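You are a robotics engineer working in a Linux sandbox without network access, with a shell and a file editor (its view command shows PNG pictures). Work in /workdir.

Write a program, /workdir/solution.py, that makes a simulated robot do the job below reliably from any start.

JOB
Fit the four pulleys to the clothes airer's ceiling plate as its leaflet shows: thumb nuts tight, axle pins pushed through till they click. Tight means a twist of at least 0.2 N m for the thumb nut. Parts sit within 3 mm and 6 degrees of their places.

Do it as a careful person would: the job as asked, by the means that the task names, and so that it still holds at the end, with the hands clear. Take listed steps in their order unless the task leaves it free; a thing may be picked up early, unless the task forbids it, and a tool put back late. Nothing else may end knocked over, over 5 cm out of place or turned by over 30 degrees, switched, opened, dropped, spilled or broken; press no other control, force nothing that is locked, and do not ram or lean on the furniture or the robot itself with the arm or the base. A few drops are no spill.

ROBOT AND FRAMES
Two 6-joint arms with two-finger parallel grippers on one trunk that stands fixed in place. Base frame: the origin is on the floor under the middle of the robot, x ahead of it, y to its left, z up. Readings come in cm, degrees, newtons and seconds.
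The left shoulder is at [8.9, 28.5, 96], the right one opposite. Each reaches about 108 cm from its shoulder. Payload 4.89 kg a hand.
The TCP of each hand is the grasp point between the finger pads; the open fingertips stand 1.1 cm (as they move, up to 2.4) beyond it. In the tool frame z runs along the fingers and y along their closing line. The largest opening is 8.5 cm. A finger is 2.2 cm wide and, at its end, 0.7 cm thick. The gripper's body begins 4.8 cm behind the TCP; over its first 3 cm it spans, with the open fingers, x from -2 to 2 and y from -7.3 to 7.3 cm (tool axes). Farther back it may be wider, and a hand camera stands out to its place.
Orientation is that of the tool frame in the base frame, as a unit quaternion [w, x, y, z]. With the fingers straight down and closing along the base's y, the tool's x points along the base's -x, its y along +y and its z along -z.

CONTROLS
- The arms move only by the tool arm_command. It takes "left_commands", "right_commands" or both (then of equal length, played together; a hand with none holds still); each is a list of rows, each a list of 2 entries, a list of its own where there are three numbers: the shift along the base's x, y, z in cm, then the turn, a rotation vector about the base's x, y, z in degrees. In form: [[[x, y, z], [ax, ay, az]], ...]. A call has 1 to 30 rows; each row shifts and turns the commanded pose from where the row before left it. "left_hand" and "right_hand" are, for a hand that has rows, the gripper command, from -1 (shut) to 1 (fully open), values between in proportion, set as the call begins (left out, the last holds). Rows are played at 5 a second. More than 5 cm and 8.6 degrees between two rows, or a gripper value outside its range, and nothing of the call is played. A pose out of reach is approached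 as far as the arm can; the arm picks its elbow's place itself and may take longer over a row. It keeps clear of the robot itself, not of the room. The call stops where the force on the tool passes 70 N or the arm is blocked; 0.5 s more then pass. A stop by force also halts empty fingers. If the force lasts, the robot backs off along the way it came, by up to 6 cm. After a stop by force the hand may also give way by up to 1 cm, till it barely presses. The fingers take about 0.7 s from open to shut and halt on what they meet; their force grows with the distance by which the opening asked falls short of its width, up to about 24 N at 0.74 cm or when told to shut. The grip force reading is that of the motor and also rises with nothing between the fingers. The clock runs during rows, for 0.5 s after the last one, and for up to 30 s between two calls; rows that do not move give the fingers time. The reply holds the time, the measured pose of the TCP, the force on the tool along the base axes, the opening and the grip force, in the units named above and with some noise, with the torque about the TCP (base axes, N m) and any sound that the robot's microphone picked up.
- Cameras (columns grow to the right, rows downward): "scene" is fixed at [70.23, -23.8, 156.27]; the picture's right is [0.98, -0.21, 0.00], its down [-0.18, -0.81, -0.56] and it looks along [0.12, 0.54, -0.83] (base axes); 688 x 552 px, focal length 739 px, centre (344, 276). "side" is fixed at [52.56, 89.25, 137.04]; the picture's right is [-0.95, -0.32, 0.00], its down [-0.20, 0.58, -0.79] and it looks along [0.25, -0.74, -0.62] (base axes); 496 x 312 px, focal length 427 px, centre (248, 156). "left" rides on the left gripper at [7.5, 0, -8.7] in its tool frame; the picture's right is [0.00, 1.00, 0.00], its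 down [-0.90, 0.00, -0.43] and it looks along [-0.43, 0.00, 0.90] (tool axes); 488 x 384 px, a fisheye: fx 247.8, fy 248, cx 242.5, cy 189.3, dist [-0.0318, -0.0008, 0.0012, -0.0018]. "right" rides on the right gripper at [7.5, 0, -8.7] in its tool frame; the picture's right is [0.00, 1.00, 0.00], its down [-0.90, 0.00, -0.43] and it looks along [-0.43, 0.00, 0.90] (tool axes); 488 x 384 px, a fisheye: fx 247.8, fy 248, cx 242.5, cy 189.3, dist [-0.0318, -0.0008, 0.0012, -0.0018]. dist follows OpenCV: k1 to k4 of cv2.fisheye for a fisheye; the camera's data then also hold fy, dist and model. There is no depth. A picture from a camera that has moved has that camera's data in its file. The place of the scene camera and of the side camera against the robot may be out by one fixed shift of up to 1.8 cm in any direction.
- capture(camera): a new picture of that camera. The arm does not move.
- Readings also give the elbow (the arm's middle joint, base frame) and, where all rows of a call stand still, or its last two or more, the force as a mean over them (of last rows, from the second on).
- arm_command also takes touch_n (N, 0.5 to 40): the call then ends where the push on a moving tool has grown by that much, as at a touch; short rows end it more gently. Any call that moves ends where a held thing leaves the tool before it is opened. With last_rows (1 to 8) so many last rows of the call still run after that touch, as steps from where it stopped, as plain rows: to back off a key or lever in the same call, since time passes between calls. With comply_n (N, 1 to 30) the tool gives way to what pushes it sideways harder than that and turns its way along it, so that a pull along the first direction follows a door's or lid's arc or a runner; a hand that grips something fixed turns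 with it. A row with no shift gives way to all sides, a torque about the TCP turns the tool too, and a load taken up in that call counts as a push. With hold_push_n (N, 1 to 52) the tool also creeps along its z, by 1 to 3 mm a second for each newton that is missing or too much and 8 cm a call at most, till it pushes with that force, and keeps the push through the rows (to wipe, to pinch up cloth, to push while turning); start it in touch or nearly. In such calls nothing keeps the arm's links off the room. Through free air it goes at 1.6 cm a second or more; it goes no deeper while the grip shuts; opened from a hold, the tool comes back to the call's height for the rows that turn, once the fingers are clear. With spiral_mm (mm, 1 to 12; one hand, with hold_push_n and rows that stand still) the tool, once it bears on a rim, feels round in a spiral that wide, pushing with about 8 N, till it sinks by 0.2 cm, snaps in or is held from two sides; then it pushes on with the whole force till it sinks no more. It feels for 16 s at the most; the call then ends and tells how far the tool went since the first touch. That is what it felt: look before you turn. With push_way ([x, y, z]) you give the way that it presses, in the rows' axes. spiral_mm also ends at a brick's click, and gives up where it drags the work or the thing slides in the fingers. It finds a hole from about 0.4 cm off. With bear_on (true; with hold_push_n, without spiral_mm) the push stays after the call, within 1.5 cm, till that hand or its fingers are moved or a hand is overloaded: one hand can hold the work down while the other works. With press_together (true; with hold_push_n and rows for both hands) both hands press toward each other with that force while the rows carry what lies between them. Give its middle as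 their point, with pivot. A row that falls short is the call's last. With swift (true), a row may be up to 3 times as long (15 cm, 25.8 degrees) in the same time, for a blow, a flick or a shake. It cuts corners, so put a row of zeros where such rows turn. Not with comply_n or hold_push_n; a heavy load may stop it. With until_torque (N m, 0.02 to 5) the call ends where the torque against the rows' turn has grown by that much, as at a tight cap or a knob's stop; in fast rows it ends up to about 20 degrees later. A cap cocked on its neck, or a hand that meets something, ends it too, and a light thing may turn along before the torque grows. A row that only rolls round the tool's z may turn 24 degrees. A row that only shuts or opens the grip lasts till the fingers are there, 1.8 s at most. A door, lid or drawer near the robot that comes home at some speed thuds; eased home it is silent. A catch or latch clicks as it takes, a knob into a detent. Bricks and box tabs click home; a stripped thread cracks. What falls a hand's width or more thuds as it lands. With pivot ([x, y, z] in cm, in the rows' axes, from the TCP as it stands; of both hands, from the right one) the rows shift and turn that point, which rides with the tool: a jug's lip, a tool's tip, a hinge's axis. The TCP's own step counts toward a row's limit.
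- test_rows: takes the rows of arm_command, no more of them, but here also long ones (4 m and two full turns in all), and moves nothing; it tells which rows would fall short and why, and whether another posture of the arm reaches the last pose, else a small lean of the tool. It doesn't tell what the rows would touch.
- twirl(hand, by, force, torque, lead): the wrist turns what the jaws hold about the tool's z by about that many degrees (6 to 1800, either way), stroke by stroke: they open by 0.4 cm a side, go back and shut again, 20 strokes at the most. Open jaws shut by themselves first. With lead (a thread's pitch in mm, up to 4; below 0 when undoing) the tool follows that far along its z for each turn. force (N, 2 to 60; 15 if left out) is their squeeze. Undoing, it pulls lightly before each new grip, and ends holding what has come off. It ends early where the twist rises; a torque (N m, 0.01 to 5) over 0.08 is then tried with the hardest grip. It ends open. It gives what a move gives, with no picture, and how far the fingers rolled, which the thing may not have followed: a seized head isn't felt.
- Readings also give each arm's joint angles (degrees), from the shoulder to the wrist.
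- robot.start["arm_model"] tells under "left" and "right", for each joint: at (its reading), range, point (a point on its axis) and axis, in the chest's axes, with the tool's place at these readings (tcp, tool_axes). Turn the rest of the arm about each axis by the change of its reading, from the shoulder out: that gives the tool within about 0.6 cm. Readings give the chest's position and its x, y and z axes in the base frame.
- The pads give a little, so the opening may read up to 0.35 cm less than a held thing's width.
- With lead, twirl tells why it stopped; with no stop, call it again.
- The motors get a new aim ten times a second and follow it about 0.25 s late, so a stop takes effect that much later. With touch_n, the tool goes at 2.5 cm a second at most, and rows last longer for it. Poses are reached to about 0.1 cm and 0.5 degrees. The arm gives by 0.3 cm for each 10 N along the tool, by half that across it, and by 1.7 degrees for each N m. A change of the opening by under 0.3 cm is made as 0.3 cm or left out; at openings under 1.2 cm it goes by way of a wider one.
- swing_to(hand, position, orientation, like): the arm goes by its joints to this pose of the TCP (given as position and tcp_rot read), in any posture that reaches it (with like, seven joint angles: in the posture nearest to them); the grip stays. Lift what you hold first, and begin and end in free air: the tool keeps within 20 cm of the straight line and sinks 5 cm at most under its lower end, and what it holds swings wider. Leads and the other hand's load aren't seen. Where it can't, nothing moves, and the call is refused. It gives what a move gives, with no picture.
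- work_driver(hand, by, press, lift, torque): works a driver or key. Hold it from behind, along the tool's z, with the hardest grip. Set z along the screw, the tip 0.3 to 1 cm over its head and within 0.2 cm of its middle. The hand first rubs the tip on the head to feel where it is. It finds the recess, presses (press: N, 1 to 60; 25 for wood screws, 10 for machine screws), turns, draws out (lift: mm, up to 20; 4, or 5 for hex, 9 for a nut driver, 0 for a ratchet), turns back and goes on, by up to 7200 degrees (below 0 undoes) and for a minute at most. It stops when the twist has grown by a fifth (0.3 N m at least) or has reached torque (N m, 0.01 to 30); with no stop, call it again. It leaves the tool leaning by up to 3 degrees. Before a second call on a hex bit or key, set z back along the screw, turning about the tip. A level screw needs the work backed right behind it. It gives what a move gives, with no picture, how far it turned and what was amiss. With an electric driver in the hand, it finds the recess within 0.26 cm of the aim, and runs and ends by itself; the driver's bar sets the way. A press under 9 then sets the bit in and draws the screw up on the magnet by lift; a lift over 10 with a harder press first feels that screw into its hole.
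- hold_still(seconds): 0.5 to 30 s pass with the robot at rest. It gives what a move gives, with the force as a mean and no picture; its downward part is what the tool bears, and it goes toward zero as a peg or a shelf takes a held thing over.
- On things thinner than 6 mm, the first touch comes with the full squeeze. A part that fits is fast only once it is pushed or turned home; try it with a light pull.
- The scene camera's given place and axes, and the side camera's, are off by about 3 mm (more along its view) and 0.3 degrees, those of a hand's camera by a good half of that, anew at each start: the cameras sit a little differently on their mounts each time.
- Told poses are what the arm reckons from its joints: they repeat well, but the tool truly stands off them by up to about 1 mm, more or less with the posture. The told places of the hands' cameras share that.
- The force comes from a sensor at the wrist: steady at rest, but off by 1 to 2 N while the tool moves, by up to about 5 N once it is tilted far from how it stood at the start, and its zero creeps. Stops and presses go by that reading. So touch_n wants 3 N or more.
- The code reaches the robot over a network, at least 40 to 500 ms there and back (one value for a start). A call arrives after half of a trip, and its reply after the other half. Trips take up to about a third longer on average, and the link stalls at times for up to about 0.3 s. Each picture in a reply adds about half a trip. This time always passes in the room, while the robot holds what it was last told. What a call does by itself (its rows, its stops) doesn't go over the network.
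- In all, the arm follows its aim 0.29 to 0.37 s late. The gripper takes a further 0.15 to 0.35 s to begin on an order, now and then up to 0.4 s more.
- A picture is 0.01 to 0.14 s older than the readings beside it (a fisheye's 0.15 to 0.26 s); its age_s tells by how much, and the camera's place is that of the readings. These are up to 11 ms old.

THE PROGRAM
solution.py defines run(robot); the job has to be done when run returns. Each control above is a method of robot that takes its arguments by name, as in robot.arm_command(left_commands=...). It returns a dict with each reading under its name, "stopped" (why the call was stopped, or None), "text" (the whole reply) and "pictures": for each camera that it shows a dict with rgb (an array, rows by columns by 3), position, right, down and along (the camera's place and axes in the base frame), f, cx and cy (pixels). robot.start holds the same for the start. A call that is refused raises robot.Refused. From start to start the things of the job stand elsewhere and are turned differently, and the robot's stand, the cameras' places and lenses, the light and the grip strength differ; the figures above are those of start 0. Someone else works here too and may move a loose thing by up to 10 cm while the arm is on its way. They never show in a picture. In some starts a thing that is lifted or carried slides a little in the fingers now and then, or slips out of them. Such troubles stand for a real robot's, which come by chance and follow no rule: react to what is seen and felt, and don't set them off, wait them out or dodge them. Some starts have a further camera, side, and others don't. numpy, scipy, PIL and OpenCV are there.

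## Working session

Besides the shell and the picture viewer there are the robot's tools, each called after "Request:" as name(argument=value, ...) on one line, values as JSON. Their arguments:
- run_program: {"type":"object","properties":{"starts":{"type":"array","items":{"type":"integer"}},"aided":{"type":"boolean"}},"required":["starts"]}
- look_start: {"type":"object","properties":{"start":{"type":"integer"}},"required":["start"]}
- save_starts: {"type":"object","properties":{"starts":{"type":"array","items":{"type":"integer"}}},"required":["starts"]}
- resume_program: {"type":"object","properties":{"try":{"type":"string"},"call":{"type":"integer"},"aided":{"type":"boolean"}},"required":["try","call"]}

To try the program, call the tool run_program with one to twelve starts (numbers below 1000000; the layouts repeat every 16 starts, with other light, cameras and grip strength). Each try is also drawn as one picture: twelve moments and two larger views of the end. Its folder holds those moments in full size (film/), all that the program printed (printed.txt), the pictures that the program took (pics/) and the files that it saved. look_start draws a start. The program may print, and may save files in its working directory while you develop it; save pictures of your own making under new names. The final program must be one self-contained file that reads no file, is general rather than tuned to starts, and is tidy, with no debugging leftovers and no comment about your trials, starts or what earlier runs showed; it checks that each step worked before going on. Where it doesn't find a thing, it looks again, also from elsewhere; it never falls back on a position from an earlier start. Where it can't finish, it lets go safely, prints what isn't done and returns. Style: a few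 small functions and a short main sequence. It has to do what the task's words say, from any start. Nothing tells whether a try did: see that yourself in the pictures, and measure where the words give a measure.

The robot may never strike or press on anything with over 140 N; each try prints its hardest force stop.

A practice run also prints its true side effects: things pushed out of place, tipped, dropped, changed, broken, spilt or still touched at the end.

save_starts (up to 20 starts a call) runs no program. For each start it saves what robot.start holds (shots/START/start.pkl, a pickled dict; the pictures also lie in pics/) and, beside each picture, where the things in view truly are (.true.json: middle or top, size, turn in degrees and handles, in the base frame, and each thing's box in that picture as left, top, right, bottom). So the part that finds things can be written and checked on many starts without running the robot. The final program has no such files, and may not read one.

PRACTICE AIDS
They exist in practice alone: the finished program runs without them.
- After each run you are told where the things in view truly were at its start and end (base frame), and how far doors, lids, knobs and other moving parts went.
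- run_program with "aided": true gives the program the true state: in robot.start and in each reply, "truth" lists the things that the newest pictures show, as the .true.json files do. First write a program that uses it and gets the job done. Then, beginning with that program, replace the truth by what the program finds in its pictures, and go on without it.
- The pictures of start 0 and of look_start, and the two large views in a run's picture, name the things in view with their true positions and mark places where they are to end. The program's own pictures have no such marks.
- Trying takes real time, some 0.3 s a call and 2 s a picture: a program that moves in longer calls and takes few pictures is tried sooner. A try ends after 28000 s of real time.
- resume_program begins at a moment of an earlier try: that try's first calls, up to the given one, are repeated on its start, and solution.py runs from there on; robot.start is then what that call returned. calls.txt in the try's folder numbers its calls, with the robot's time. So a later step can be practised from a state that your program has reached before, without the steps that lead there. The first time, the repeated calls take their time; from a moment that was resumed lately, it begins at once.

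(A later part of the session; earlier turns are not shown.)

Request:
run_program(starts=[400,401,402,403,404,405,406,407,408,409,410,411])

```text
start 400: the program ran to its end; ended at 1565 s after 691 calls; force stops 0; side effects: none; picture: runs/023_start400/film.png
truly, at the start (base frame, cm): ceiling plate middle [78.5, 26.3, 72.9], turned -86.0 degrees; pulley yoke middle [93.1, 42.5, 73.7], turned -67.0 degrees; pulley wheel middle [69.9, 47.8, 74.4], turned -92.0 degrees; pulley yoke middle [94.8, 31.6, 73.7], turned -120.0 degrees; pulley wheel middle [74.9, 47.7, 74.4], turned -92.0 degrees; pulley yoke middle [93.6, 24.6, 73.7], turned -96.0 degrees; pulley wheel middle [79.9, 47.5, 74.4], turned -92.0 degrees; pulley yoke middle [97.0, 17.8, 73.7], turned -110.0 degrees; pulley wheel middle [84.9, 47.3, 74.4], turned -92.0 degrees; thumb nut middle [88.0, 10.6, 72.7], turned 164.0 degrees; axle pin middle [65.3, 37.1, 73.5], turned -88.0 degrees; thumb nut middle [102.0, 10.6, 72.7], turned -117.0 degrees; axle pin middle [65.5, 32.1, 73.5], turned -88.0 degrees; thumb nut middle [69.7, 6.0, 72.7], turned -36.0 degrees; axle pin middle [65.7, 27.1, 73.5], turned -88.0 degrees; thumb nut middle [75.6, 6.6, 72.7], turned 133.0 degrees
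truly, at the end (base frame, cm): ceiling plate middle [78.7, 26.0, 72.9], turned -85.0 degrees; pulley yoke middle [78.0, 36.8, 74.1], turned -85.0 degrees; pulley wheel middle [77.4, 15.1, 74.9], turned -86.0 degrees; pulley yoke middle [79.9, 15.3, 74.1], turned -87.0 degrees; pulley wheel middle [75.4, 36.5, 74.9], turned -85.0 degrees; pulley yoke middle [78.6, 29.6, 74.1], turned -85.0 degrees; pulley wheel middle [76.1, 29.4, 74.9], turned -85.0 degrees; pulley yoke middle [79.3, 22.5, 74.1], turned -85.0 degrees; pulley wheel middle [76.7, 22.2, 74.9], turned -85.0 degrees; thumb nut middle [80.0, 37.0, 73.4], turned 172.0 degrees; axle pin middle [75.0, 36.5, 75.0], turned -85.0 degrees; thumb nut middle [82.0, 15.5, 73.4], turned -112.0 degrees; axle pin middle [77.0, 15.1, 75.0], turned -87.0 degrees; thumb nut middle [81.3, 22.6, 73.4], turned 140.0 degrees; axle pin middle [75.7, 29.3, 75.0], turned -85.0 degrees; thumb nut middle [80.7, 29.8, 73.4], turned 151.0 degrees
While trying to screw thumb nut 3 on: the part slipped out of the fingers.
END 1564.4

start 401: the program ran to its end; ended at 1614 s after 698 calls; force stops 0; side effects: none; picture: runs/023_start401/film.png
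truly, at the start (base frame, cm): ceiling plate middle [81.7, 18.0, 72.9], turned -95.0 degrees; pulley yoke middle [90.7, 39.2, 73.7], turned -125.0 degrees; pulley wheel middle [67.2, 46.5, 74.4], turned -89.0 degrees; pulley yoke middle [93.0, 26.1, 73.7], turned -90.0 degrees; pulley wheel middle [72.2, 46.6, 74.4], turned -89.0 degrees; pulley yoke middle [92.8, 18.5, 73.7], turned -102.0 degrees; pulley wheel middle [77.2, 46.7, 74.4], turned -89.0 degrees; pulley yoke middle [92.6, 10.5, 73.7], turned -92.0 degrees; pulley wheel middle [82.2, 46.8, 74.4], turned -89.0 degrees; thumb nut middle [93.2, 4.1, 72.7], turned 123.0 degrees; axle pin middle [71.2, 36.1, 73.5], turned -87.0 degrees; thumb nut middle [70.8, 0.4, 72.7], turned -91.0 degrees; axle pin middle [71.5, 31.1, 73.5], turned -87.0 degrees; thumb nut middle [62.8, 19.3, 72.7], turned -38.0 degrees; axle pin middle [71.7, 26.1, 73.5], turned -87.0 degrees; thumb nut middle [64.5, 7.8, 72.7], turned 122.0 degrees
truly, at the end (base frame, cm): ceiling plate middle [81.8, 18.0, 72.9], turned -95.0 degrees; pulley yoke middle [81.0, 7.2, 74.1], turned -95.0 degrees; pulley wheel middle [78.5, 7.4, 74.9], turned -95.0 degrees; pulley yoke middle [82.9, 28.8, 74.1], turned -95.0 degrees; pulley wheel middle [79.2, 14.6, 74.9], turned -95.0 degrees; pulley yoke middle [82.3, 21.6, 74.1], turned -95.0 degrees; pulley wheel middle [80.4, 29.0, 74.9], turned -95.0 degrees; pulley yoke middle [81.7, 14.4, 74.1], turned -95.0 degrees; pulley wheel middle [79.8, 21.8, 74.9], turned -95.0 degrees; thumb nut middle [84.4, 21.4, 73.4], turned -87.0 degrees; axle pin middle [78.1, 7.4, 75.0], turned -95.0 degrees; thumb nut middle [83.8, 14.2, 73.4], turned -81.0 degrees; axle pin middle [80.0, 29.0, 75.0],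 turned -95.0 degrees; thumb nut middle [85.0, 28.6, 73.4], turned -38.0 degrees; axle pin middle [78.8, 14.6, 75.0], turned -95.0 degrees; thumb nut middle [83.2, 7.1, 73.4], turned 131.0 degrees
While trying to screw thumb nut 2 on: the part slipped out of the fingers.
END 1614.2

start 402: the program ran to its end; ended at 1203 s after 602 calls; force stops 0; side effects: none; picture: runs/023_start402/film.png
truly, at the start (base frame, cm): ceiling plate middle [82.5, 18.5, 72.9], turned -89.0 degrees; pulley yoke middle [95.8, 26.5, 73.7], turned -99.0 degrees; pulley wheel middle [70.7, 38.9, 74.4], turned -83.0 degrees; pulley yoke middle [93.9, 19.7, 73.7], turned -77.0 degrees; pulley wheel middle [75.7, 39.6, 74.4], turned -83.0 degrees; pulley yoke middle [94.9, 12.6, 73.7], turned -86.0 degrees; pulley wheel middle [80.7, 40.2, 74.4], turned -83.0 degrees; pulley yoke middle [97.4, 4.6, 73.7], turned -81.0 degrees; pulley wheel middle [85.6, 40.9, 74.4], turned -83.0 degrees; thumb nut middle [72.3, -0.2, 72.7], turned 32.0 degrees; axle pin middle [68.1, 25.0, 73.5], turned -90.0 degrees; thumb nut middle [62.0, 13.3, 72.7], turned -133.0 degrees; axle pin middle [68.1, 20.0, 73.5], turned -90.0 degrees; thumb nut middle [96.4, -2.3, 72.7], turned 19.0 degrees; axle pin middle [68.1, 15.0, 73.5], turned -90.0 degrees; thumb nut middle [74.4, 16.8, 72.7], turned -71.0 degrees
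truly, at the end (base frame, cm): ceiling plate middle [82.6, 18.5, 72.9], turned -89.0 degrees; pulley yoke middle [82.7, 29.3, 74.1], turned -89.0 degrees; pulley wheel middle [80.4, 14.8, 74.9], turned -89.0 degrees; pulley yoke middle [82.8, 22.1, 74.1], turned -89.0 degrees; pulley wheel middle [80.2, 22.1, 74.9], turned -89.0 degrees; pulley yoke middle [82.9, 14.9, 74.1], turned -89.0 degrees; pulley wheel middle [80.2, 29.3, 74.9], turned -89.0 degrees; pulley yoke middle [83.0, 7.6, 74.1], turned -89.0 degrees; pulley wheel middle [80.5, 7.6, 74.9], turned -89.0 degrees; thumb nut middle [85.0, 14.9, 73.4], turned 43.0 degrees; axle pin middle [79.8, 29.2, 75.0], turned -89.0 degrees; thumb nut middle [84.9, 22.1, 73.4], turned -119.0 degrees; axle pin middle [79.8, 22.1, 75.0], turned -89.0 degrees; thumb nut middle [85.1, 7.7, 73.4], turned 32.0 degrees; axle pin middle [80.0, 14.8, 75.0], turned -89.0 degrees; thumb nut middle [84.8, 29.3, 73.4], turned -69.0 degrees
END 1202.9

start 403: the program ran to its end; ended at 1370 s after 638 calls; force stops 0; side effects: none; picture: runs/023_start403/film.png
truly, at the start (base frame, cm): ceiling plate middle [86.3, 17.5, 72.9], turned -90.0 degrees; pulley yoke middle [98.2, 30.1, 73.7], turned -98.0 degrees; pulley wheel middle [83.4, 38.2, 74.4], turned -89.0 degrees; pulley yoke middle [96.1, 21.2, 73.7], turned -77.0 degrees; pulley wheel middle [88.4, 38.3, 74.4], turned -89.0 degrees; pulley yoke middle [98.8, 15.6, 73.7], turned -89.0 degrees; pulley wheel middle [93.4, 38.3, 74.4], turned -89.0 degrees; pulley yoke middle [97.0, 2.0, 73.7], turned -101.0 degrees; pulley wheel middle [98.4, 38.4, 74.4], turned -89.0 degrees; thumb nut middle [79.4, -2.6, 72.7], turned -119.0 degrees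; axle pin middle [74.8, 27.6, 73.5], turned -82.0 degrees; thumb nut middle [77.6, 5.2, 72.7], turned -53.0 degrees; axle pin middle [75.5, 22.6, 73.5], turned -82.0 degrees; thumb nut middle [70.6, -1.3, 72.7], turned -2.0 degrees; axle pin middle [76.2, 17.6, 73.5], turned -82.0 degrees; thumb nut middle [68.6, 7.0, 72.7], turned 124.0 degrees
truly, at the end (base frame, cm): ceiling plate middle [86.6, 17.5, 72.9], turned -90.0 degrees; pulley yoke middle [86.9, 28.3, 74.1], turned -90.0 degrees; pulley wheel middle [84.3, 28.3, 74.9], turned -90.0 degrees; pulley yoke middle [86.8, 21.1, 74.1], turned -89.0 degrees; pulley wheel middle [84.3, 21.1, 74.9], turned -89.0 degrees; pulley yoke middle [86.8, 13.9, 74.1], turned -90.0 degrees; pulley wheel middle [84.3, 14.0, 74.9], turned -90.0 degrees; pulley yoke middle [86.8, 6.7, 74.1], turned -90.0 degrees; pulley wheel middle [84.3, 6.7, 74.9], turned -90.0 degrees; thumb nut middle [88.9, 13.9, 73.4], turned -143.0 degrees; axle pin middle [83.9, 28.3, 75.0], turned -90.0 degrees; thumb nut middle [89.0, 28.3, 73.4], turned -40.0 degrees; axle pin middle [83.9, 21.1, 75.0], turned -89.0 degrees; thumb nut middle [88.9, 6.7, 73.4], turned 12.0 degrees; axle pin middle [83.9, 6.7, 75.0], turned -90.0 degrees; thumb nut middle [88.9, 21.1, 73.4], turned 136.0 degrees
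While trying to set yoke 3: the part slipped out of the fingers.
END 1369.4

start 404: the program ran to its end; ended at 1452 s after 654 calls; force stops 0; side effects: none; picture: runs/023_start404/film.png
truly, at the start (base frame, cm): ceiling plate middle [80.0, 17.7, 72.9], turned -86.0 degrees; pulley yoke middle [92.1, 35.0, 73.7], turned -81.0 degrees; pulley wheel middle [68.7, 41.0, 74.4], turned -96.0 degrees; pulley yoke middle [90.8, 20.7, 73.7], turned -85.0 degrees; pulley wheel middle [73.6, 40.4, 74.4], turned -96.0 degrees; pulley yoke middle [93.6, 14.6, 73.7], turned -89.0 degrees; pulley wheel middle [78.6, 39.9, 74.4], turned -96.0 degrees; pulley yoke middle [91.6, 3.4, 73.7], turned -70.0 degrees; pulley wheel middle [83.6, 39.3, 74.4], turned -96.0 degrees; thumb nut middle [70.4, -3.7, 72.7], turned -116.0 degrees; axle pin middle [69.5, 32.2, 73.5], turned -104.0 degrees; thumb nut middle [62.4, 4.4, 72.7], turned 4.0 degrees; axle pin middle [68.3, 27.4, 73.5], turned -104.0 degrees; thumb nut middle [68.5, 3.5, 72.7], turned -130.0 degrees; axle pin middle [67.1, 22.5, 73.5], turned -104.0 degrees; thumb nut middle [81.1, -1.9, 72.7], turned -104.0 degrees
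truly, at the end (base frame, cm): ceiling plate middle [80.1, 17.6, 72.9], turned -86.0 degrees; pulley yoke middle [81.1, 6.8, 74.1], turned -85.0 degrees; pulley wheel middle [78.5, 6.6, 74.9], turned -85.0 degrees; pulley yoke middle [79.5, 28.4, 74.1], turned -86.0 degrees; pulley wheel middle [77.9, 13.9, 74.9], turned -86.0 degrees; pulley yoke middle [80.0, 21.3, 74.1], turned -86.0 degrees; pulley wheel middle [77.0, 28.3, 74.9], turned -86.0 degrees; pulley yoke middle [80.5, 14.1, 74.1], turned -85.0 degrees; pulley wheel middle [77.5, 21.1, 74.9], turned -86.0 degrees; thumb nut middle [82.6, 14.2, 73.4], turned -88.0 degrees; axle pin middle [78.1, 6.6, 75.0], turned -85.0 degrees; thumb nut middle [83.1, 7.0, 73.4], turned -33.0 degrees; axle pin middle [76.6, 28.2, 75.0], turned -86.0 degrees; thumb nut middle [81.6, 28.5, 73.4], turned -114.0 degrees; axle pin middle [77.1, 21.1, 75.0], turned -86.0 degrees; thumb nut middle [82.1, 21.4, 73.4], turned -86.0 degrees
END 1451.9

start 405: the program ran to its end; ended at 1874 s after 802 calls; force stops 0; side effects: none; picture: runs/023_start405/film.png
truly, at the start (base frame, cm): ceiling plate middle [81.1, 11.6, 72.9], turned 92.0 degrees; pulley yoke middle [96.4, 28.0, 73.7], turned -108.0 degrees; pulley wheel middle [72.7, 40.9, 74.4], turned -95.0 degrees; pulley yoke middle [82.1, 32.5, 73.7], turned -100.0 degrees; pulley wheel middle [77.6, 40.4, 74.4], turned -95.0 degrees; pulley yoke middle [93.5, 12.8, 73.7], turned -104.0 degrees; pulley wheel middle [82.6, 40.0, 74.4], turned -95.0 degrees; pulley yoke middle [92.7, 7.2, 73.7], turned -87.0 degrees; pulley wheel middle [87.6, 39.5, 74.4], turned -95.0 degrees; thumb nut middle [67.7, -2.0, 72.7], turned -20.0 degrees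; axle pin middle [69.5, 31.9, 73.5], turned -93.0 degrees; thumb nut middle [68.4, 8.8, 72.7], turned -176.0 degrees; axle pin middle [69.2, 26.9, 73.5], turned -93.0 degrees; thumb nut middle [104.6, -3.9, 72.7], turned -136.0 degrees; axle pin middle [68.9, 21.9, 73.5], turned -93.0 degrees; thumb nut middle [98.5, -2.6, 72.7], turned 134.0 degrees
truly, at the end (base frame, cm): ceiling plate middle [80.4, 11.4, 72.9], turned 94.0 degrees; pulley yoke middle [80.9, 0.7, 74.1], turned 94.0 degrees; pulley wheel middle [83.3, 0.8, 74.9], turned -86.0 degrees; pulley yoke middle [79.6, 22.2, 74.1], turned 94.0 degrees; pulley wheel middle [83.0, 8.0, 74.9], turned -87.0 degrees; pulley yoke middle [80.0, 15.0, 74.1], turned 94.0 degrees; pulley wheel middle [82.1, 22.4, 74.9], turned -86.0 degrees; pulley yoke middle [80.4, 7.8, 74.1], turned 93.0 degrees; pulley wheel middle [82.5, 15.1, 74.9], turned -86.0 degrees; thumb nut middle [77.9, 14.9, 73.4], turned 5.0 degrees; axle pin middle [69.5, 31.8, 73.5], turned -93.0 degrees; thumb nut middle [77.4, 22.1, 73.4], turned -158.0 degrees; axle pin middle [83.4, 8.0, 75.0], turned 93.0 degrees; thumb nut middle [78.8, 0.5, 73.4], turned -107.0 degrees; axle pin middle [82.5, 22.4, 75.0], turned 94.0 degrees; thumb nut middle [78.3, 7.7, 73.4], turned 145.0 degrees
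While trying to set yoke 3: the fingers missed the yoke.
While trying to set yoke 3: the part slipped out of the fingers.
While trying to set yoke 4: the part slipped out of the fingers.
While trying to fit axle pin 1: the axle pin is gone.
While trying to fit axle pin 4: a pose is out of reach.
While trying to fit axle pin 4: a pose is out of reach.
While trying to fit axle pin 4: a pose is out of reach.
While trying to fit axle pin 4: a pose is out of reach.
While trying to fit axle pin 4: a pose is out of reach.
Not done: fit axle pin 4
END 1873.4

start 406: the program ran to its end; ended at 1337 s after 672 calls; force stops 0; side effects: none; picture: runs/023_start406/film.png
truly, at the start (base frame, cm): ceiling plate middle [81.4, 28.4, 72.9], turned -94.0 degrees; pulley yoke middle [93.4, 43.3, 73.7], turned -77.0 degrees; pulley wheel middle [70.1, 52.1, 74.4], turned -92.0 degrees; pulley yoke middle [92.1, 31.1, 73.7], turned -94.0 degrees; pulley wheel middle [75.1, 51.9, 74.4], turned -92.0 degrees; pulley yoke middle [93.0, 23.9, 73.7], turned -90.0 degrees; pulley wheel middle [80.1, 51.7, 74.4], turned -92.0 degrees; pulley yoke middle [92.1, 14.8, 73.7], turned -96.0 degrees; pulley wheel middle [85.1, 51.5, 74.4], turned -92.0 degrees; thumb nut middle [85.0, 6.6, 72.7], turned 27.0 degrees; axle pin middle [68.0, 24.1, 73.5], turned -97.0 degrees; thumb nut middle [66.8, 38.5, 72.7], turned 84.0 degrees; axle pin middle [67.3, 19.2, 73.5], turned -97.0 degrees; thumb nut middle [77.9, 8.4, 72.7], turned 28.0 degrees; axle pin middle [66.7, 14.2, 73.5], turned -97.0 degrees; thumb nut middle [64.0, 2.5, 72.7], turned -80.0 degrees
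truly, at the end (base frame, cm): ceiling plate middle [81.6, 28.3, 72.9], turned -95.0 degrees; pulley yoke middle [82.7, 39.0, 74.1], turned -94.0 degrees; pulley wheel middle [78.3, 17.6, 74.9], turned -94.0 degrees; pulley yoke middle [82.1, 31.8, 74.1], turned -95.0 degrees; pulley wheel middle [79.6, 32.0, 74.9], turned -95.0 degrees; pulley yoke middle [81.5, 24.6, 74.1], turned -95.0 degrees; pulley wheel middle [80.2, 39.2, 74.9], turned -94.0 degrees; pulley yoke middle [80.9, 17.4, 74.1], turned -95.0 degrees; pulley wheel middle [79.0, 24.8, 74.9], turned -95.0 degrees; thumb nut middle [83.6, 24.5, 73.4], turned 26.0 degrees; axle pin middle [79.8, 39.2, 75.0], turned -94.0 degrees; thumb nut middle [84.8, 38.8, 73.4], turned 62.0 degrees; axle pin middle [79.2, 32.1, 75.0], turned -95.0 degrees; thumb nut middle [84.2, 31.7, 73.4], turned 27.0 degrees; axle pin middle [78.6, 24.8, 75.0], turned -95.0 degrees; thumb nut middle [83.0, 17.3, 73.4], turned -69.0 degrees
While trying to set yoke 3: the fingers missed the yoke.
END 1336.9

start 407: the program ran to its end; ended at 1318 s after 647 calls; force stops 0; side effects: none; picture: runs/023_start407/film.png
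truly, at the start (base frame, cm): ceiling plate middle [79.5, 29.3, 72.9], turned -84.0 degrees; pulley yoke middle [88.0, 49.7, 73.7], turned -63.0 degrees; pulley wheel middle [65.1, 49.9, 74.4], turned -91.0 degrees; pulley yoke middle [92.2, 41.6, 73.7], turned -101.0 degrees; pulley wheel middle [70.1, 49.8, 74.4], turned -91.0 degrees; pulley yoke middle [92.6, 34.2, 73.7], turned -113.0 degrees; pulley wheel middle [75.1, 49.7, 74.4], turned -91.0 degrees; pulley yoke middle [91.6, 24.3, 73.7], turned -76.0 degrees; pulley wheel middle [80.1, 49.7, 74.4], turned -91.0 degrees; thumb nut middle [69.6, 17.1, 72.7], turned 144.0 degrees; axle pin middle [68.1, 42.6, 73.5], turned -89.0 degrees; thumb nut middle [78.6, 10.4, 72.7], turned -97.0 degrees; axle pin middle [68.2, 37.6, 73.5], turned -89.0 degrees; thumb nut middle [91.2, 12.6, 72.7], turned -157.0 degrees; axle pin middle [68.3, 32.6, 73.5], turned -89.0 degrees; thumb nut middle [89.8, 18.4, 72.7], turned -12.0 degrees
truly, at the end (base frame, cm): ceiling plate middle [79.6, 29.2, 72.9], turned -84.0 degrees; pulley yoke middle [78.6, 40.0, 74.1], turned -83.0 degrees; pulley wheel middle [78.4, 18.2, 74.9], turned -83.0 degrees; pulley yoke middle [80.9, 18.5, 74.1], turned -83.0 degrees; pulley wheel middle [77.7, 25.4, 74.9], turned -84.0 degrees; pulley yoke middle [79.5, 32.8, 74.1], turned -84.0 degrees; pulley wheel middle [76.1, 39.7, 74.9], turned -83.0 degrees; pulley yoke middle [80.2, 25.6, 74.1], turned -84.0 degrees; pulley wheel middle [77.0, 32.5, 74.9], turned -84.0 degrees; thumb nut middle [81.5, 33.0, 73.4], turned 152.0 degrees; axle pin middle [78.0, 18.1, 75.0], turned -83.0 degrees; thumb nut middle [82.3, 25.9, 73.4], turned -87.0 degrees; axle pin middle [75.7, 39.6,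 75.0], turned -83.0 degrees; thumb nut middle [83.1, 18.7, 73.4], turned -147.0 degrees; axle pin middle [76.6, 32.5, 75.0], turned -84.0 degrees; thumb nut middle [80.8, 40.2, 73.4], turned -2.0 degrees
END 1317.9

start 408: the program ran to its end; ended at 1160 s after 631 calls; force stops 0; side effects: none; picture: runs/023_start408/film.png
truly, at the start (base frame, cm): ceiling plate middle [76.5, 19.3, 72.9], turned -89.0 degrees; pulley yoke middle [87.2, 29.8, 73.7], turned -55.0 degrees; pulley wheel middle [68.8, 41.0, 74.4], turned -89.0 degrees; pulley yoke middle [87.0, 19.5, 73.7], turned -73.0 degrees; pulley wheel middle [73.8, 41.1, 74.4], turned -89.0 degrees; pulley yoke middle [89.2, 12.8, 73.7], turned -81.0 degrees; pulley wheel middle [78.8, 41.2, 74.4], turned -89.0 degrees; pulley yoke middle [86.3, 6.0, 73.7], turned -86.0 degrees; pulley wheel middle [83.8, 41.3, 74.4], turned -89.0 degrees; thumb nut middle [56.8, 23.9, 72.7], turned -86.0 degrees; axle pin middle [60.5, 18.1, 73.5], turned -89.0 degrees; thumb nut middle [68.4, -0.3, 72.7], turned 168.0 degrees; axle pin middle [60.6, 13.1, 73.5], turned -89.0 degrees; thumb nut middle [63.9, 23.9, 72.7], turned 136.0 degrees; axle pin middle [60.6, 8.1, 73.5], turned -89.0 degrees; thumb nut middle [74.8, -2.0, 72.7], turned -152.0 degrees
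truly, at the end (base frame, cm): ceiling plate middle [76.5, 19.4, 72.9], turned -89.0 degrees; pulley yoke middle [76.5, 30.1, 74.1], turned -89.0 degrees; pulley wheel middle [74.1, 23.0, 74.9], turned -89.0 degrees; pulley yoke middle [76.7, 23.0, 74.1], turned -89.0 degrees; pulley wheel middle [74.0, 30.1, 74.9], turned -89.0 degrees; pulley yoke middle [76.7, 15.8, 74.1], turned -89.0 degrees; pulley wheel middle [74.2, 15.7, 74.9], turned -89.0 degrees; pulley yoke middle [76.7, 8.5, 74.1], turned -89.0 degrees; pulley wheel middle [74.2, 8.5, 74.9], turned -89.0 degrees; thumb nut middle [78.7, 23.0, 73.4], turned -83.0 degrees; axle pin middle [73.6, 30.1, 75.0], turned -89.0 degrees; thumb nut middle [78.9, 8.6, 73.4], turned 179.0 degrees; axle pin middle [73.7, 23.0, 75.0], turned -89.0 degrees; thumb nut middle [78.7, 30.2, 73.4], turned 124.0 degrees; axle pin middle [73.8, 15.7, 75.0], turned -89.0 degrees; thumb nut middle [78.8, 15.8, 73.4], turned -139.0 degrees
While trying to screw thumb nut 1 on: the fingers missed the thumb nut.
END 1160.3

start 409: the program ran to its end; ended at 1139 s after 615 calls; force stops 0; side effects: none; picture: runs/023_start409/film.png
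truly, at the start (base frame, cm): ceiling plate middle [75.4, 23.6, 72.9], turned -79.0 degrees; pulley yoke middle [92.1, 35.5, 73.7], turned -81.0 degrees; pulley wheel middle [68.7, 45.4, 74.4], turned -90.0 degrees; pulley yoke middle [91.5, 27.4, 73.7], turned -118.0 degrees; pulley wheel middle [73.7, 45.4, 74.4], turned -90.0 degrees; pulley yoke middle [88.9, 18.3, 73.7], turned -99.0 degrees; pulley wheel middle [78.7, 45.4, 74.4], turned -90.0 degrees; pulley yoke middle [88.0, 11.7, 73.7], turned -90.0 degrees; pulley wheel middle [83.7, 45.5, 74.4], turned -90.0 degrees; thumb nut middle [68.9, -0.1, 72.7], turned -10.0 degrees; axle pin middle [61.7, 34.2, 73.5], turned -89.0 degrees; thumb nut middle [60.7, 14.0, 72.7], turned 17.0 degrees; axle pin middle [61.8, 29.2, 73.5], turned -89.0 degrees; thumb nut middle [85.9, 4.1, 72.7], turned 170.0 degrees; axle pin middle [61.9, 24.2, 73.5], turned -89.0 degrees; thumb nut middle [64.0, 4.3, 72.7], turned -178.0 degrees
truly, at the end (base frame, cm): ceiling plate middle [75.4, 23.5, 72.9], turned -79.0 degrees; pulley yoke middle [73.6, 34.1, 74.1], turned -79.0 degrees; pulley wheel middle [71.1, 33.7, 74.9], turned -79.0 degrees; pulley yoke middle [77.6, 12.9, 74.1], turned -79.0 degrees; pulley wheel middle [72.4, 26.6, 74.9], turned -80.0 degrees; pulley yoke middle [74.9, 27.0, 74.1], turned -80.0 degrees; pulley wheel middle [73.8, 19.5, 74.9], turned -79.0 degrees; pulley yoke middle [76.3, 20.0, 74.1], turned -79.0 degrees; pulley wheel middle [75.1, 12.4, 74.9], turned -78.0 degrees; thumb nut middle [79.6, 13.3, 73.4], turned 12.0 degrees; axle pin middle [70.7, 33.6, 75.0], turned -79.0 degrees; thumb nut middle [75.6, 34.5, 73.4], turned 36.0 degrees; axle pin middle [74.7, 12.4, 75.0],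 turned -79.0 degrees; thumb nut middle [77.0, 27.5, 73.4], turned -169.0 degrees; axle pin middle [72.1, 26.5, 75.0], turned -80.0 degrees; thumb nut middle [78.3, 20.4, 73.4], turned -157.0 degrees
END 1139.2

start 410: the program ran to its end; ended at 1168 s after 601 calls; force stops 0; side effects: none; picture: runs/023_start410/film.png
truly, at the start (base frame, cm): ceiling plate middle [71.7, 17.9, 72.9], turned -91.0 degrees; pulley yoke middle [86.4, 28.4, 73.7], turned -70.0 degrees; pulley wheel middle [59.5, 38.6, 74.4], turned -86.0 degrees; pulley yoke middle [85.7, 20.4, 73.7], turned -120.0 degrees; pulley wheel middle [64.5, 39.0, 74.4], turned -86.0 degrees; pulley yoke middle [83.9, 12.5, 73.7], turned -82.0 degrees; pulley wheel middle [69.5, 39.3, 74.4], turned -86.0 degrees; pulley yoke middle [81.8, 6.1, 73.7], turned -86.0 degrees; pulley wheel middle [74.5, 39.7, 74.4], turned -86.0 degrees; thumb nut middle [57.9, 0.3, 72.7], turned -171.0 degrees; axle pin middle [59.8, 24.3, 73.5], turned -78.0 degrees; thumb nut middle [62.7, -0.1, 72.7], turned -6.0 degrees; axle pin middle [60.8, 19.4, 73.5], turned -78.0 degrees; thumb nut middle [62.9, -5.4, 72.7], turned 113.0 degrees; axle pin middle [61.9, 14.5, 73.5], turned -78.0 degrees; thumb nut middle [83.9, -3.1, 72.7], turned -90.0 degrees
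truly, at the end (base frame, cm): ceiling plate middle [72.0, 18.0, 72.9], turned -91.0 degrees; pulley yoke middle [72.4, 28.8, 74.1], turned -91.0 degrees; pulley wheel middle [69.5, 7.2, 74.9], turned -90.0 degrees; pulley yoke middle [72.3, 21.6, 74.1], turned -91.0 degrees; pulley wheel middle [69.8, 21.6, 74.9], turned -91.0 degrees; pulley yoke middle [72.2, 14.4, 74.1], turned -91.0 degrees; pulley wheel middle [69.8, 28.9, 74.9], turned -91.0 degrees; pulley yoke middle [72.1, 7.2, 74.1], turned -90.0 degrees; pulley wheel middle [69.6, 14.5, 74.9], turned -91.0 degrees; thumb nut middle [74.3, 14.4, 73.4], turned -145.0 degrees; axle pin middle [69.5, 28.9, 75.0], turned -91.0 degrees; thumb nut middle [74.5, 28.8, 73.4], turned 15.0 degrees; axle pin middle [69.4, 21.6, 75.0], turned -91.0 degrees; thumb nut middle [74.2, 7.2, 73.4], turned 133.0 degrees; axle pin middle [69.2, 14.5, 75.0], turned -91.0 degrees; thumb nut middle [74.4, 21.6, 73.4], turned -75.0 degrees
END 1167.7

start 411: the program ran to its end; ended at 1307 s after 626 calls; force stops 0; side effects: none; picture: runs/023_start411/film.png
truly, at the start (base frame, cm): ceiling plate middle [77.2, 27.1, 72.9], turned -88.0 degrees; pulley yoke middle [88.5, 42.9, 73.7], turned -70.0 degrees; pulley wheel middle [62.6, 51.5, 74.4], turned -100.0 degrees; pulley yoke middle [87.5, 31.5, 73.7], turned -90.0 degrees; pulley wheel middle [67.5, 50.7, 74.4], turned -100.0 degrees; pulley yoke middle [87.9, 24.2, 73.7], turned -84.0 degrees; pulley wheel middle [72.4, 49.8, 74.4], turned -100.0 degrees; pulley yoke middle [87.4, 11.2, 73.7], turned -89.0 degrees; pulley wheel middle [77.4, 49.0, 74.4], turned -100.0 degrees; thumb nut middle [69.0, 5.7, 72.7], turned 100.0 degrees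; axle pin middle [65.3, 32.5, 73.5], turned -94.0 degrees; thumb nut middle [64.1, 11.5, 72.7], turned 5.0 degrees; axle pin middle [64.9, 27.6, 73.5], turned -94.0 degrees; thumb nut middle [60.5, 6.3, 72.7], turned -22.0 degrees; axle pin middle [64.5, 22.6, 73.5], turned -94.0 degrees; thumb nut middle [88.7, 5.1, 72.7], turned 81.0 degrees
truly, at the end (base frame, cm): ceiling plate middle [77.2, 27.0, 72.9], turned -89.0 degrees; pulley yoke middle [77.7, 16.1, 74.1], turned -89.0 degrees; pulley wheel middle [75.1, 16.1, 74.9], turned -89.0 degrees; pulley yoke middle [77.1, 37.7, 74.1], turned -89.0 degrees; pulley wheel middle [74.9, 23.3, 74.9], turned -89.0 degrees; pulley yoke middle [77.3, 30.5, 74.1], turned -89.0 degrees; pulley wheel middle [74.8, 30.5, 74.9], turned -89.0 degrees; pulley yoke middle [77.4, 23.4, 74.1], turned -89.0 degrees; pulley wheel middle [74.6, 37.7, 74.9], turned -89.0 degrees; thumb nut middle [79.2, 37.8, 73.4], turned 113.0 degrees; axle pin middle [74.2, 37.7, 75.0], turned -89.0 degrees; thumb nut middle [79.6, 23.4, 73.4], turned 9.0 degrees; axle pin middle [74.4, 30.5, 75.0], turned -89.0 degrees; thumb nut middle [79.7, 16.2, 73.4], turned -12.0 degrees; axle pin middle [74.5, 23.3, 75.0], turned -89.0 degrees; thumb nut middle [79.4, 30.6, 73.4], turned 83.0 degrees
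While trying to screw thumb nut 1 on: the fingers missed the thumb nut.
END 1306.5
```

```bash
cd /workdir; grep -n -E "STEP|SETBACK|move|STOPPED|HEARD|search" runs/023_start405/log.txt | cut -c1-210; echo; tail -60 runs/023_start405/log.txt | cut -c1-200; cat dev/u4_all.txt
```

```text
1:    0.0 #   0 STEP find the plate and the parts
26:   28.0 #  17 STEP set yoke 1
46:   91.0 #  47 STEP set yoke 2
57:  119.8 #  63 STEP set yoke 3
61:  134.6 #  69 SETBACK set yoke 3 the fingers missed the yoke
62:  134.6 #  69 STEP set yoke 3
63:  148.3 #  77 search yoke [92.68  7.14 73.61] 8 3 0.84 [94.85 15.32 73.64] [ 0.02 -0.    1.  ]
64:  168.9 #  83 search yoke [94.85 15.32 73.64] 2.50 3 0.87 [94.86 15.4  73.64] [-0.   -0.01  1.  ]
70:  192.2 #  92    STOPPED stopped in row 8 (left hand): the held thing left the tool; the commanded pose is now the measured one 
71:  192.2 #  92 SETBACK set yoke 3 the part slipped out of the fingers
72:  192.2 #  92 STEP set yoke 3
73:  204.7 # 100 search yoke [88.8  10.66 76.21] 8 3 0.88 [91.42 12.5  73.64] [ 0.   -0.02  1.  ]
74:  221.0 # 106 search yoke [91.42 12.5  73.64] 2.50 3 0.85 [91.41 12.5  73.65] [ 0. -0.  1.]
84:  253.3 # 121 STEP set yoke 4
88:  270.2 # 128    STOPPED stopped in row 3 (left hand): the held thing left the tool; the commanded pose is now the measured one 
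89:  270.2 # 128 SETBACK set yoke 4 the part slipped out of the fingers
90:  270.2 # 128 STEP set yoke 4
91:  283.3 # 136 search yoke [96.24 28.   75.68] 8 3 0.85 [96.2  28.06 73.62] [ 0. -0.  1.]
92:  299.6 # 142 search yoke [96.2  28.06 73.62] 2.50 3 0.85 [96.17 28.05 73.68] [-0. -0.  1.]
102:  332.3 # 156 STEP screw thumb nut 1 on
133:  463.1 # 204 STEP screw thumb nut 2 on
164:  597.4 # 255 STEP screw thumb nut 3 on
196:  742.8 # 303 STEP screw thumb nut 4 on
198:  784.5 # 307 move right [104.52  -3.91  72.61] [0. 0. 1.] to [92.41  0.08 72.61] [0. 0. 1.] -132.52 [ 33.17 -30.41   0.  ]
232:  956.8 # 370 STEP tighten thumb nut 1
241: 1031.9 # 398    STOPPED the twist at the wrist rose to the torque asked for 
243: 1035.5 # 400 STEP tighten thumb nut 2
253: 1135.5 # 432    STOPPED the twist at the wrist rose to the torque asked for 
255: 1138.4 # 434 STEP tighten thumb nut 3
261: 1181.3 # 450    STOPPED the twist at the wrist rose to the torque asked for 
263: 1184.3 # 452 STEP tighten thumb nut 4
267: 1210.6 # 461    STOPPED the twist at the wrist rose to the torque asked for 
269: 1213.5 # 463 STEP free the plate
270: 1223.0 # 467 STEP set wheel 1
282: 1251.0 # 483 STEP set wheel 2
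292: 1278.1 # 498 STEP set wheel 3
302: 1302.3 # 511 STEP set wheel 4
320: 1340.2 # 535 STEP fit axle pin 1
325: 1370.7 # 550 SETBACK fit axle pin 1 the axle pin is gone
326: 1370.7 # 550 STEP fit axle pin 1
327: 1396.5 # 561 search axle pin [69.33 31.89 73.41] 8 3 0.78 [69.32 31.79 73.48] [-0.06 -0.26  0.96]
328: 1413.4 # 567 search axle pin [69.32 31.79 73.48] 2.50 3 0.77 [69.29 31.8  73.49] [-0.06 -0.28  0.96]
330: 1421.3 # 569 move left [67.43 21.93 73.41] [0. 0. 1.] to [75.41 29.97 72.6 ] [0. 0. 1.] 92.78 [ 0. -0.  0.]
359: 1518.9 # 622    HEARD : snap
362: 1524.4 # 625 STEP fit axle pin 2
364: 1535.2 # 629 move left [67.16 16.88 73.41] [0. 0. 1.] to [69.11 11.06 72.6 ] [0. 0. 1.] -177.27 [ 0. -0.  0.]
394: 1640.2 # 684    HEARD : snap
397: 1645.5 # 687 STEP fit axle pin 3
424: 1739.2 # 737    HEARD : snap
427: 1744.7 # 740 STEP fit axle pin 4
428: 1744.7 # 740 SETBACK fit axle pin 4 a pose is out of reach
429: 1744.7 # 740 STEP fit axle pin 4
433: 1772.2 # 753 SETBACK fit axle pin 4 a pose is out of reach
434: 1772.2 # 753 STEP fit axle pin 4
438: 1800.3 # 767 SETBACK fit axle pin 4 a pose is out of reach
439: 1800.3 # 767 STEP fit axle pin 4
443: 1830.0 # 782 SETBACK fit axle pin 4 a pose is out of reach
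444: 1830.0 # 782 STEP fit axle pin 4
448: 1858.0 # 796 SETBACK fit axle pin 4 a pose is out of reach

 1617.0 # 673   pin 1.11 [-4.63 -0.46 -0.2 ] [-1.11  0.06  0.03]
 1618.2 # 674   pin 1.06 [-6.61  1.94 -0.3 ] [-1.06  0.05  0.03]
 1626.4 # 679 plate [80.51 11.29 72.31] -177.03 0.91
 1632.3 # 682   squeeze 4.6 1.2 [ 1.8 -1.4 -0.2]
 1633.9 # 683   squeeze 4.16 5.4 [ 9.5 -0.4  0.6]
 1640.2 # 684    HEARD : snap
 1640.2 # 684   squeeze 3.15 27.8 [-0.9  0.3  6.2]
 1641.8 # 685   squeeze 3.15 27.5 [ 1.5 -0.1  6.6]
 1645.5 # 687 STEP fit axle pin 3
 1655.0 # 691 plate [80.42 11.35 72.31] -177.14 0.86
 1663.3 # 694 hold [-0.04 -0.01  0.07] [0.2 0.6 1.4]
 1669.1 # 698   hold [-0.07 -0.03  0.05] [-0.6 -0.3 37.8]
 1673.0 # 700 plate [80.5  11.28 72.31] -176.98 0.85
 1677.9 # 703   spot axle pin [67.7  26.84 73.41] -2.34 1.85
 1685.7 # 707 take axle pin [67.4  26.85 75.24] -2.34 [ 0. -0.  0.] [ 0.05  0.08 -0.02] [-1.  -0.8 -0.2]
 1687.4 # 708   width 1.36 1.37
 1689.0 # 709 carry 0 0 0 0 0 0 0 1 1 1 1 1 1 2 3 3 3 3 3 3 2 2 2 2 2
 1695.2 # 711 held axle pin [0.23 0.03 0.  ] 0.57
 1697.0 # 712   pin 3.06 [0. 0. 0.] [-3.06  0.01  0.02]
 1698.4 # 713   pin 2.85 [ 0.09 -0.11 -0.3 ] [-2.85  0.04  0.07]
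 1699.7 # 714   pin 2.64 [-0.11 -0.09 -0.1 ] [-2.64  0.04  0.03]
 1701.1 # 715   pin 2.37 [-0.11 -0.09  0.2 ] [-2.37  0.03 -0.01]
 1702.4 # 716   pin 2.16 [-0.14 -0.69 -0.2 ] [-2.16  0.04  0.01]
 1703.8 # 717   pin 1.89 [-0.44 -0.78 -0.6 ] [-1.89  0.03  0.02]
 1705.2 # 718   pin 1.75 [-2.06 -0.99 -0.3 ] [-1.75 -0.03 -0.01]
 1706.5 # 719   pin 1.63 [-3.94 -0.59 -0.2 ] [-1.63 -0.02 -0.01]
 1707.7 # 720   pin 1.36 [-2.33  1.32 -0.1 ] [-1.36 -0.03  0.02]
 1709.1 # 721   pin 1.25 [-2.21 -0.18  0.5 ] [-1.25 -0.04 -0.02]
 1710.4 # 722   pin 1.05 [-3.11 -0.14 -1.5 ] [-1.05 -0.03  0.01]
 1711.8 # 723   pin 1.01 [-5.11 -0.13  0.1 ] [-1.01 -0.03  0.01]
 1712.9 # 724   pin 0.95 [-5.81 -0.09  0.  ] [-0.95 -0.03  0.  ]
 1714.1 # 725   pin 0.89 [-8.1   0.13 -0.6 ] [-0.89 -0.04 -0.01]
 1722.3 # 730 plate [80.51 11.31 72.31] -177.05 0.86
 1731.0 # 735   squeeze 4.55 0.4 [-1.  -0.4  0.1]
 1732.6 # 736   squeeze 4.23 4.9 [ 8.4 -0.3 -0.5]
 1739.2 # 737    HEARD : snap
 1739.2 # 737   squeeze 3.15 27.4 [-2.4  1.9  5.1]
 1740.7 # 738   squeeze 3.15 27.6 [-2.5  1.8  5. ]
 1744.7 # 740 STEP fit axle pin 4
 1744.7 # 740 SETBACK fit axle pin 4 a pose is out of reach
 1744.7 # 740 STEP fit axle pin 4
 1758.0 # 746 plate [80.27 11.39 72.31] -176.47 0.85
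 1766.3 # 749 hold [0.05 0.03 0.06] [-0.8  0.7  0.3]
 1772.2 # 753   hold [0.01 0.   0.04] [ 0.1  0.  37.3]
 1772.2 # 753 SETBACK fit axle pin 4 a pose is out of reach
 1772.2 # 753 STEP fit axle pin 4
 1785.1 # 759 plate [80.25 11.34 72.31] -176.52 0.79
 1794.5 # 763 hold [0.04 0.02 0.06] [-0.3 -0.3  1.9]
 1800.3 # 767   hold [-0.01 -0.02  0.04] [ 0.2  1.1 38.6]
 1800.3 # 767 SETBACK fit axle pin 4 a pose is out of reach
 1800.3 # 767 STEP fit axle pin 4
 1813.2 # 773 plate [80.27 11.39 72.31] -176.49 0.78
 1824.2 # 778 hold [0.   0.03 0.07] [0.3 0.1 1. ]
 1830.0 # 782   hold [-0.04 -0.    0.05] [-1.9 -1.3 38.8]
 1830.0 # 782 SETBACK fit axle pin 4 a pose is out of reach
 1830.0 # 782 STEP fit axle pin 4
 1842.5 # 788 plate [80.27 11.37 72.31] -176.48 0.83
 1852.1 # 792 hold [-0.03  0.03  0.05] [-0.2  0.   0.5]
 1858.0 # 796   hold [-0.08  0.    0.03] [-0.3 -0.7 39.4]
 1858.0 # 796 SETBACK fit axle pin 4 a pose is out of reach
('yoke', 4, -1, 2) [101.  18.]
('yoke', 5, -1, 1) [100.  26.]
('yoke', 1) [2, 1, 1] max s 3
('yoke', 2) [1, 1, 1] max s 1
('yoke', 3) [2, 2, 2] max s 3
('yoke', 4) [3, 2, -1] max s 6
('yoke', 5) [1, -1, 3] max s 7
('thumb nut', 1) [2, 1, 1] max s 194
('thumb nut', 2) [2, 1, 2] max s 9
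('thumb nut', 3) [2, 2, 2] max s 89
('wheel', 1) [1, 1, 1] max s 23
('axle pin', 1) [1, 1, 1] max s 2
```

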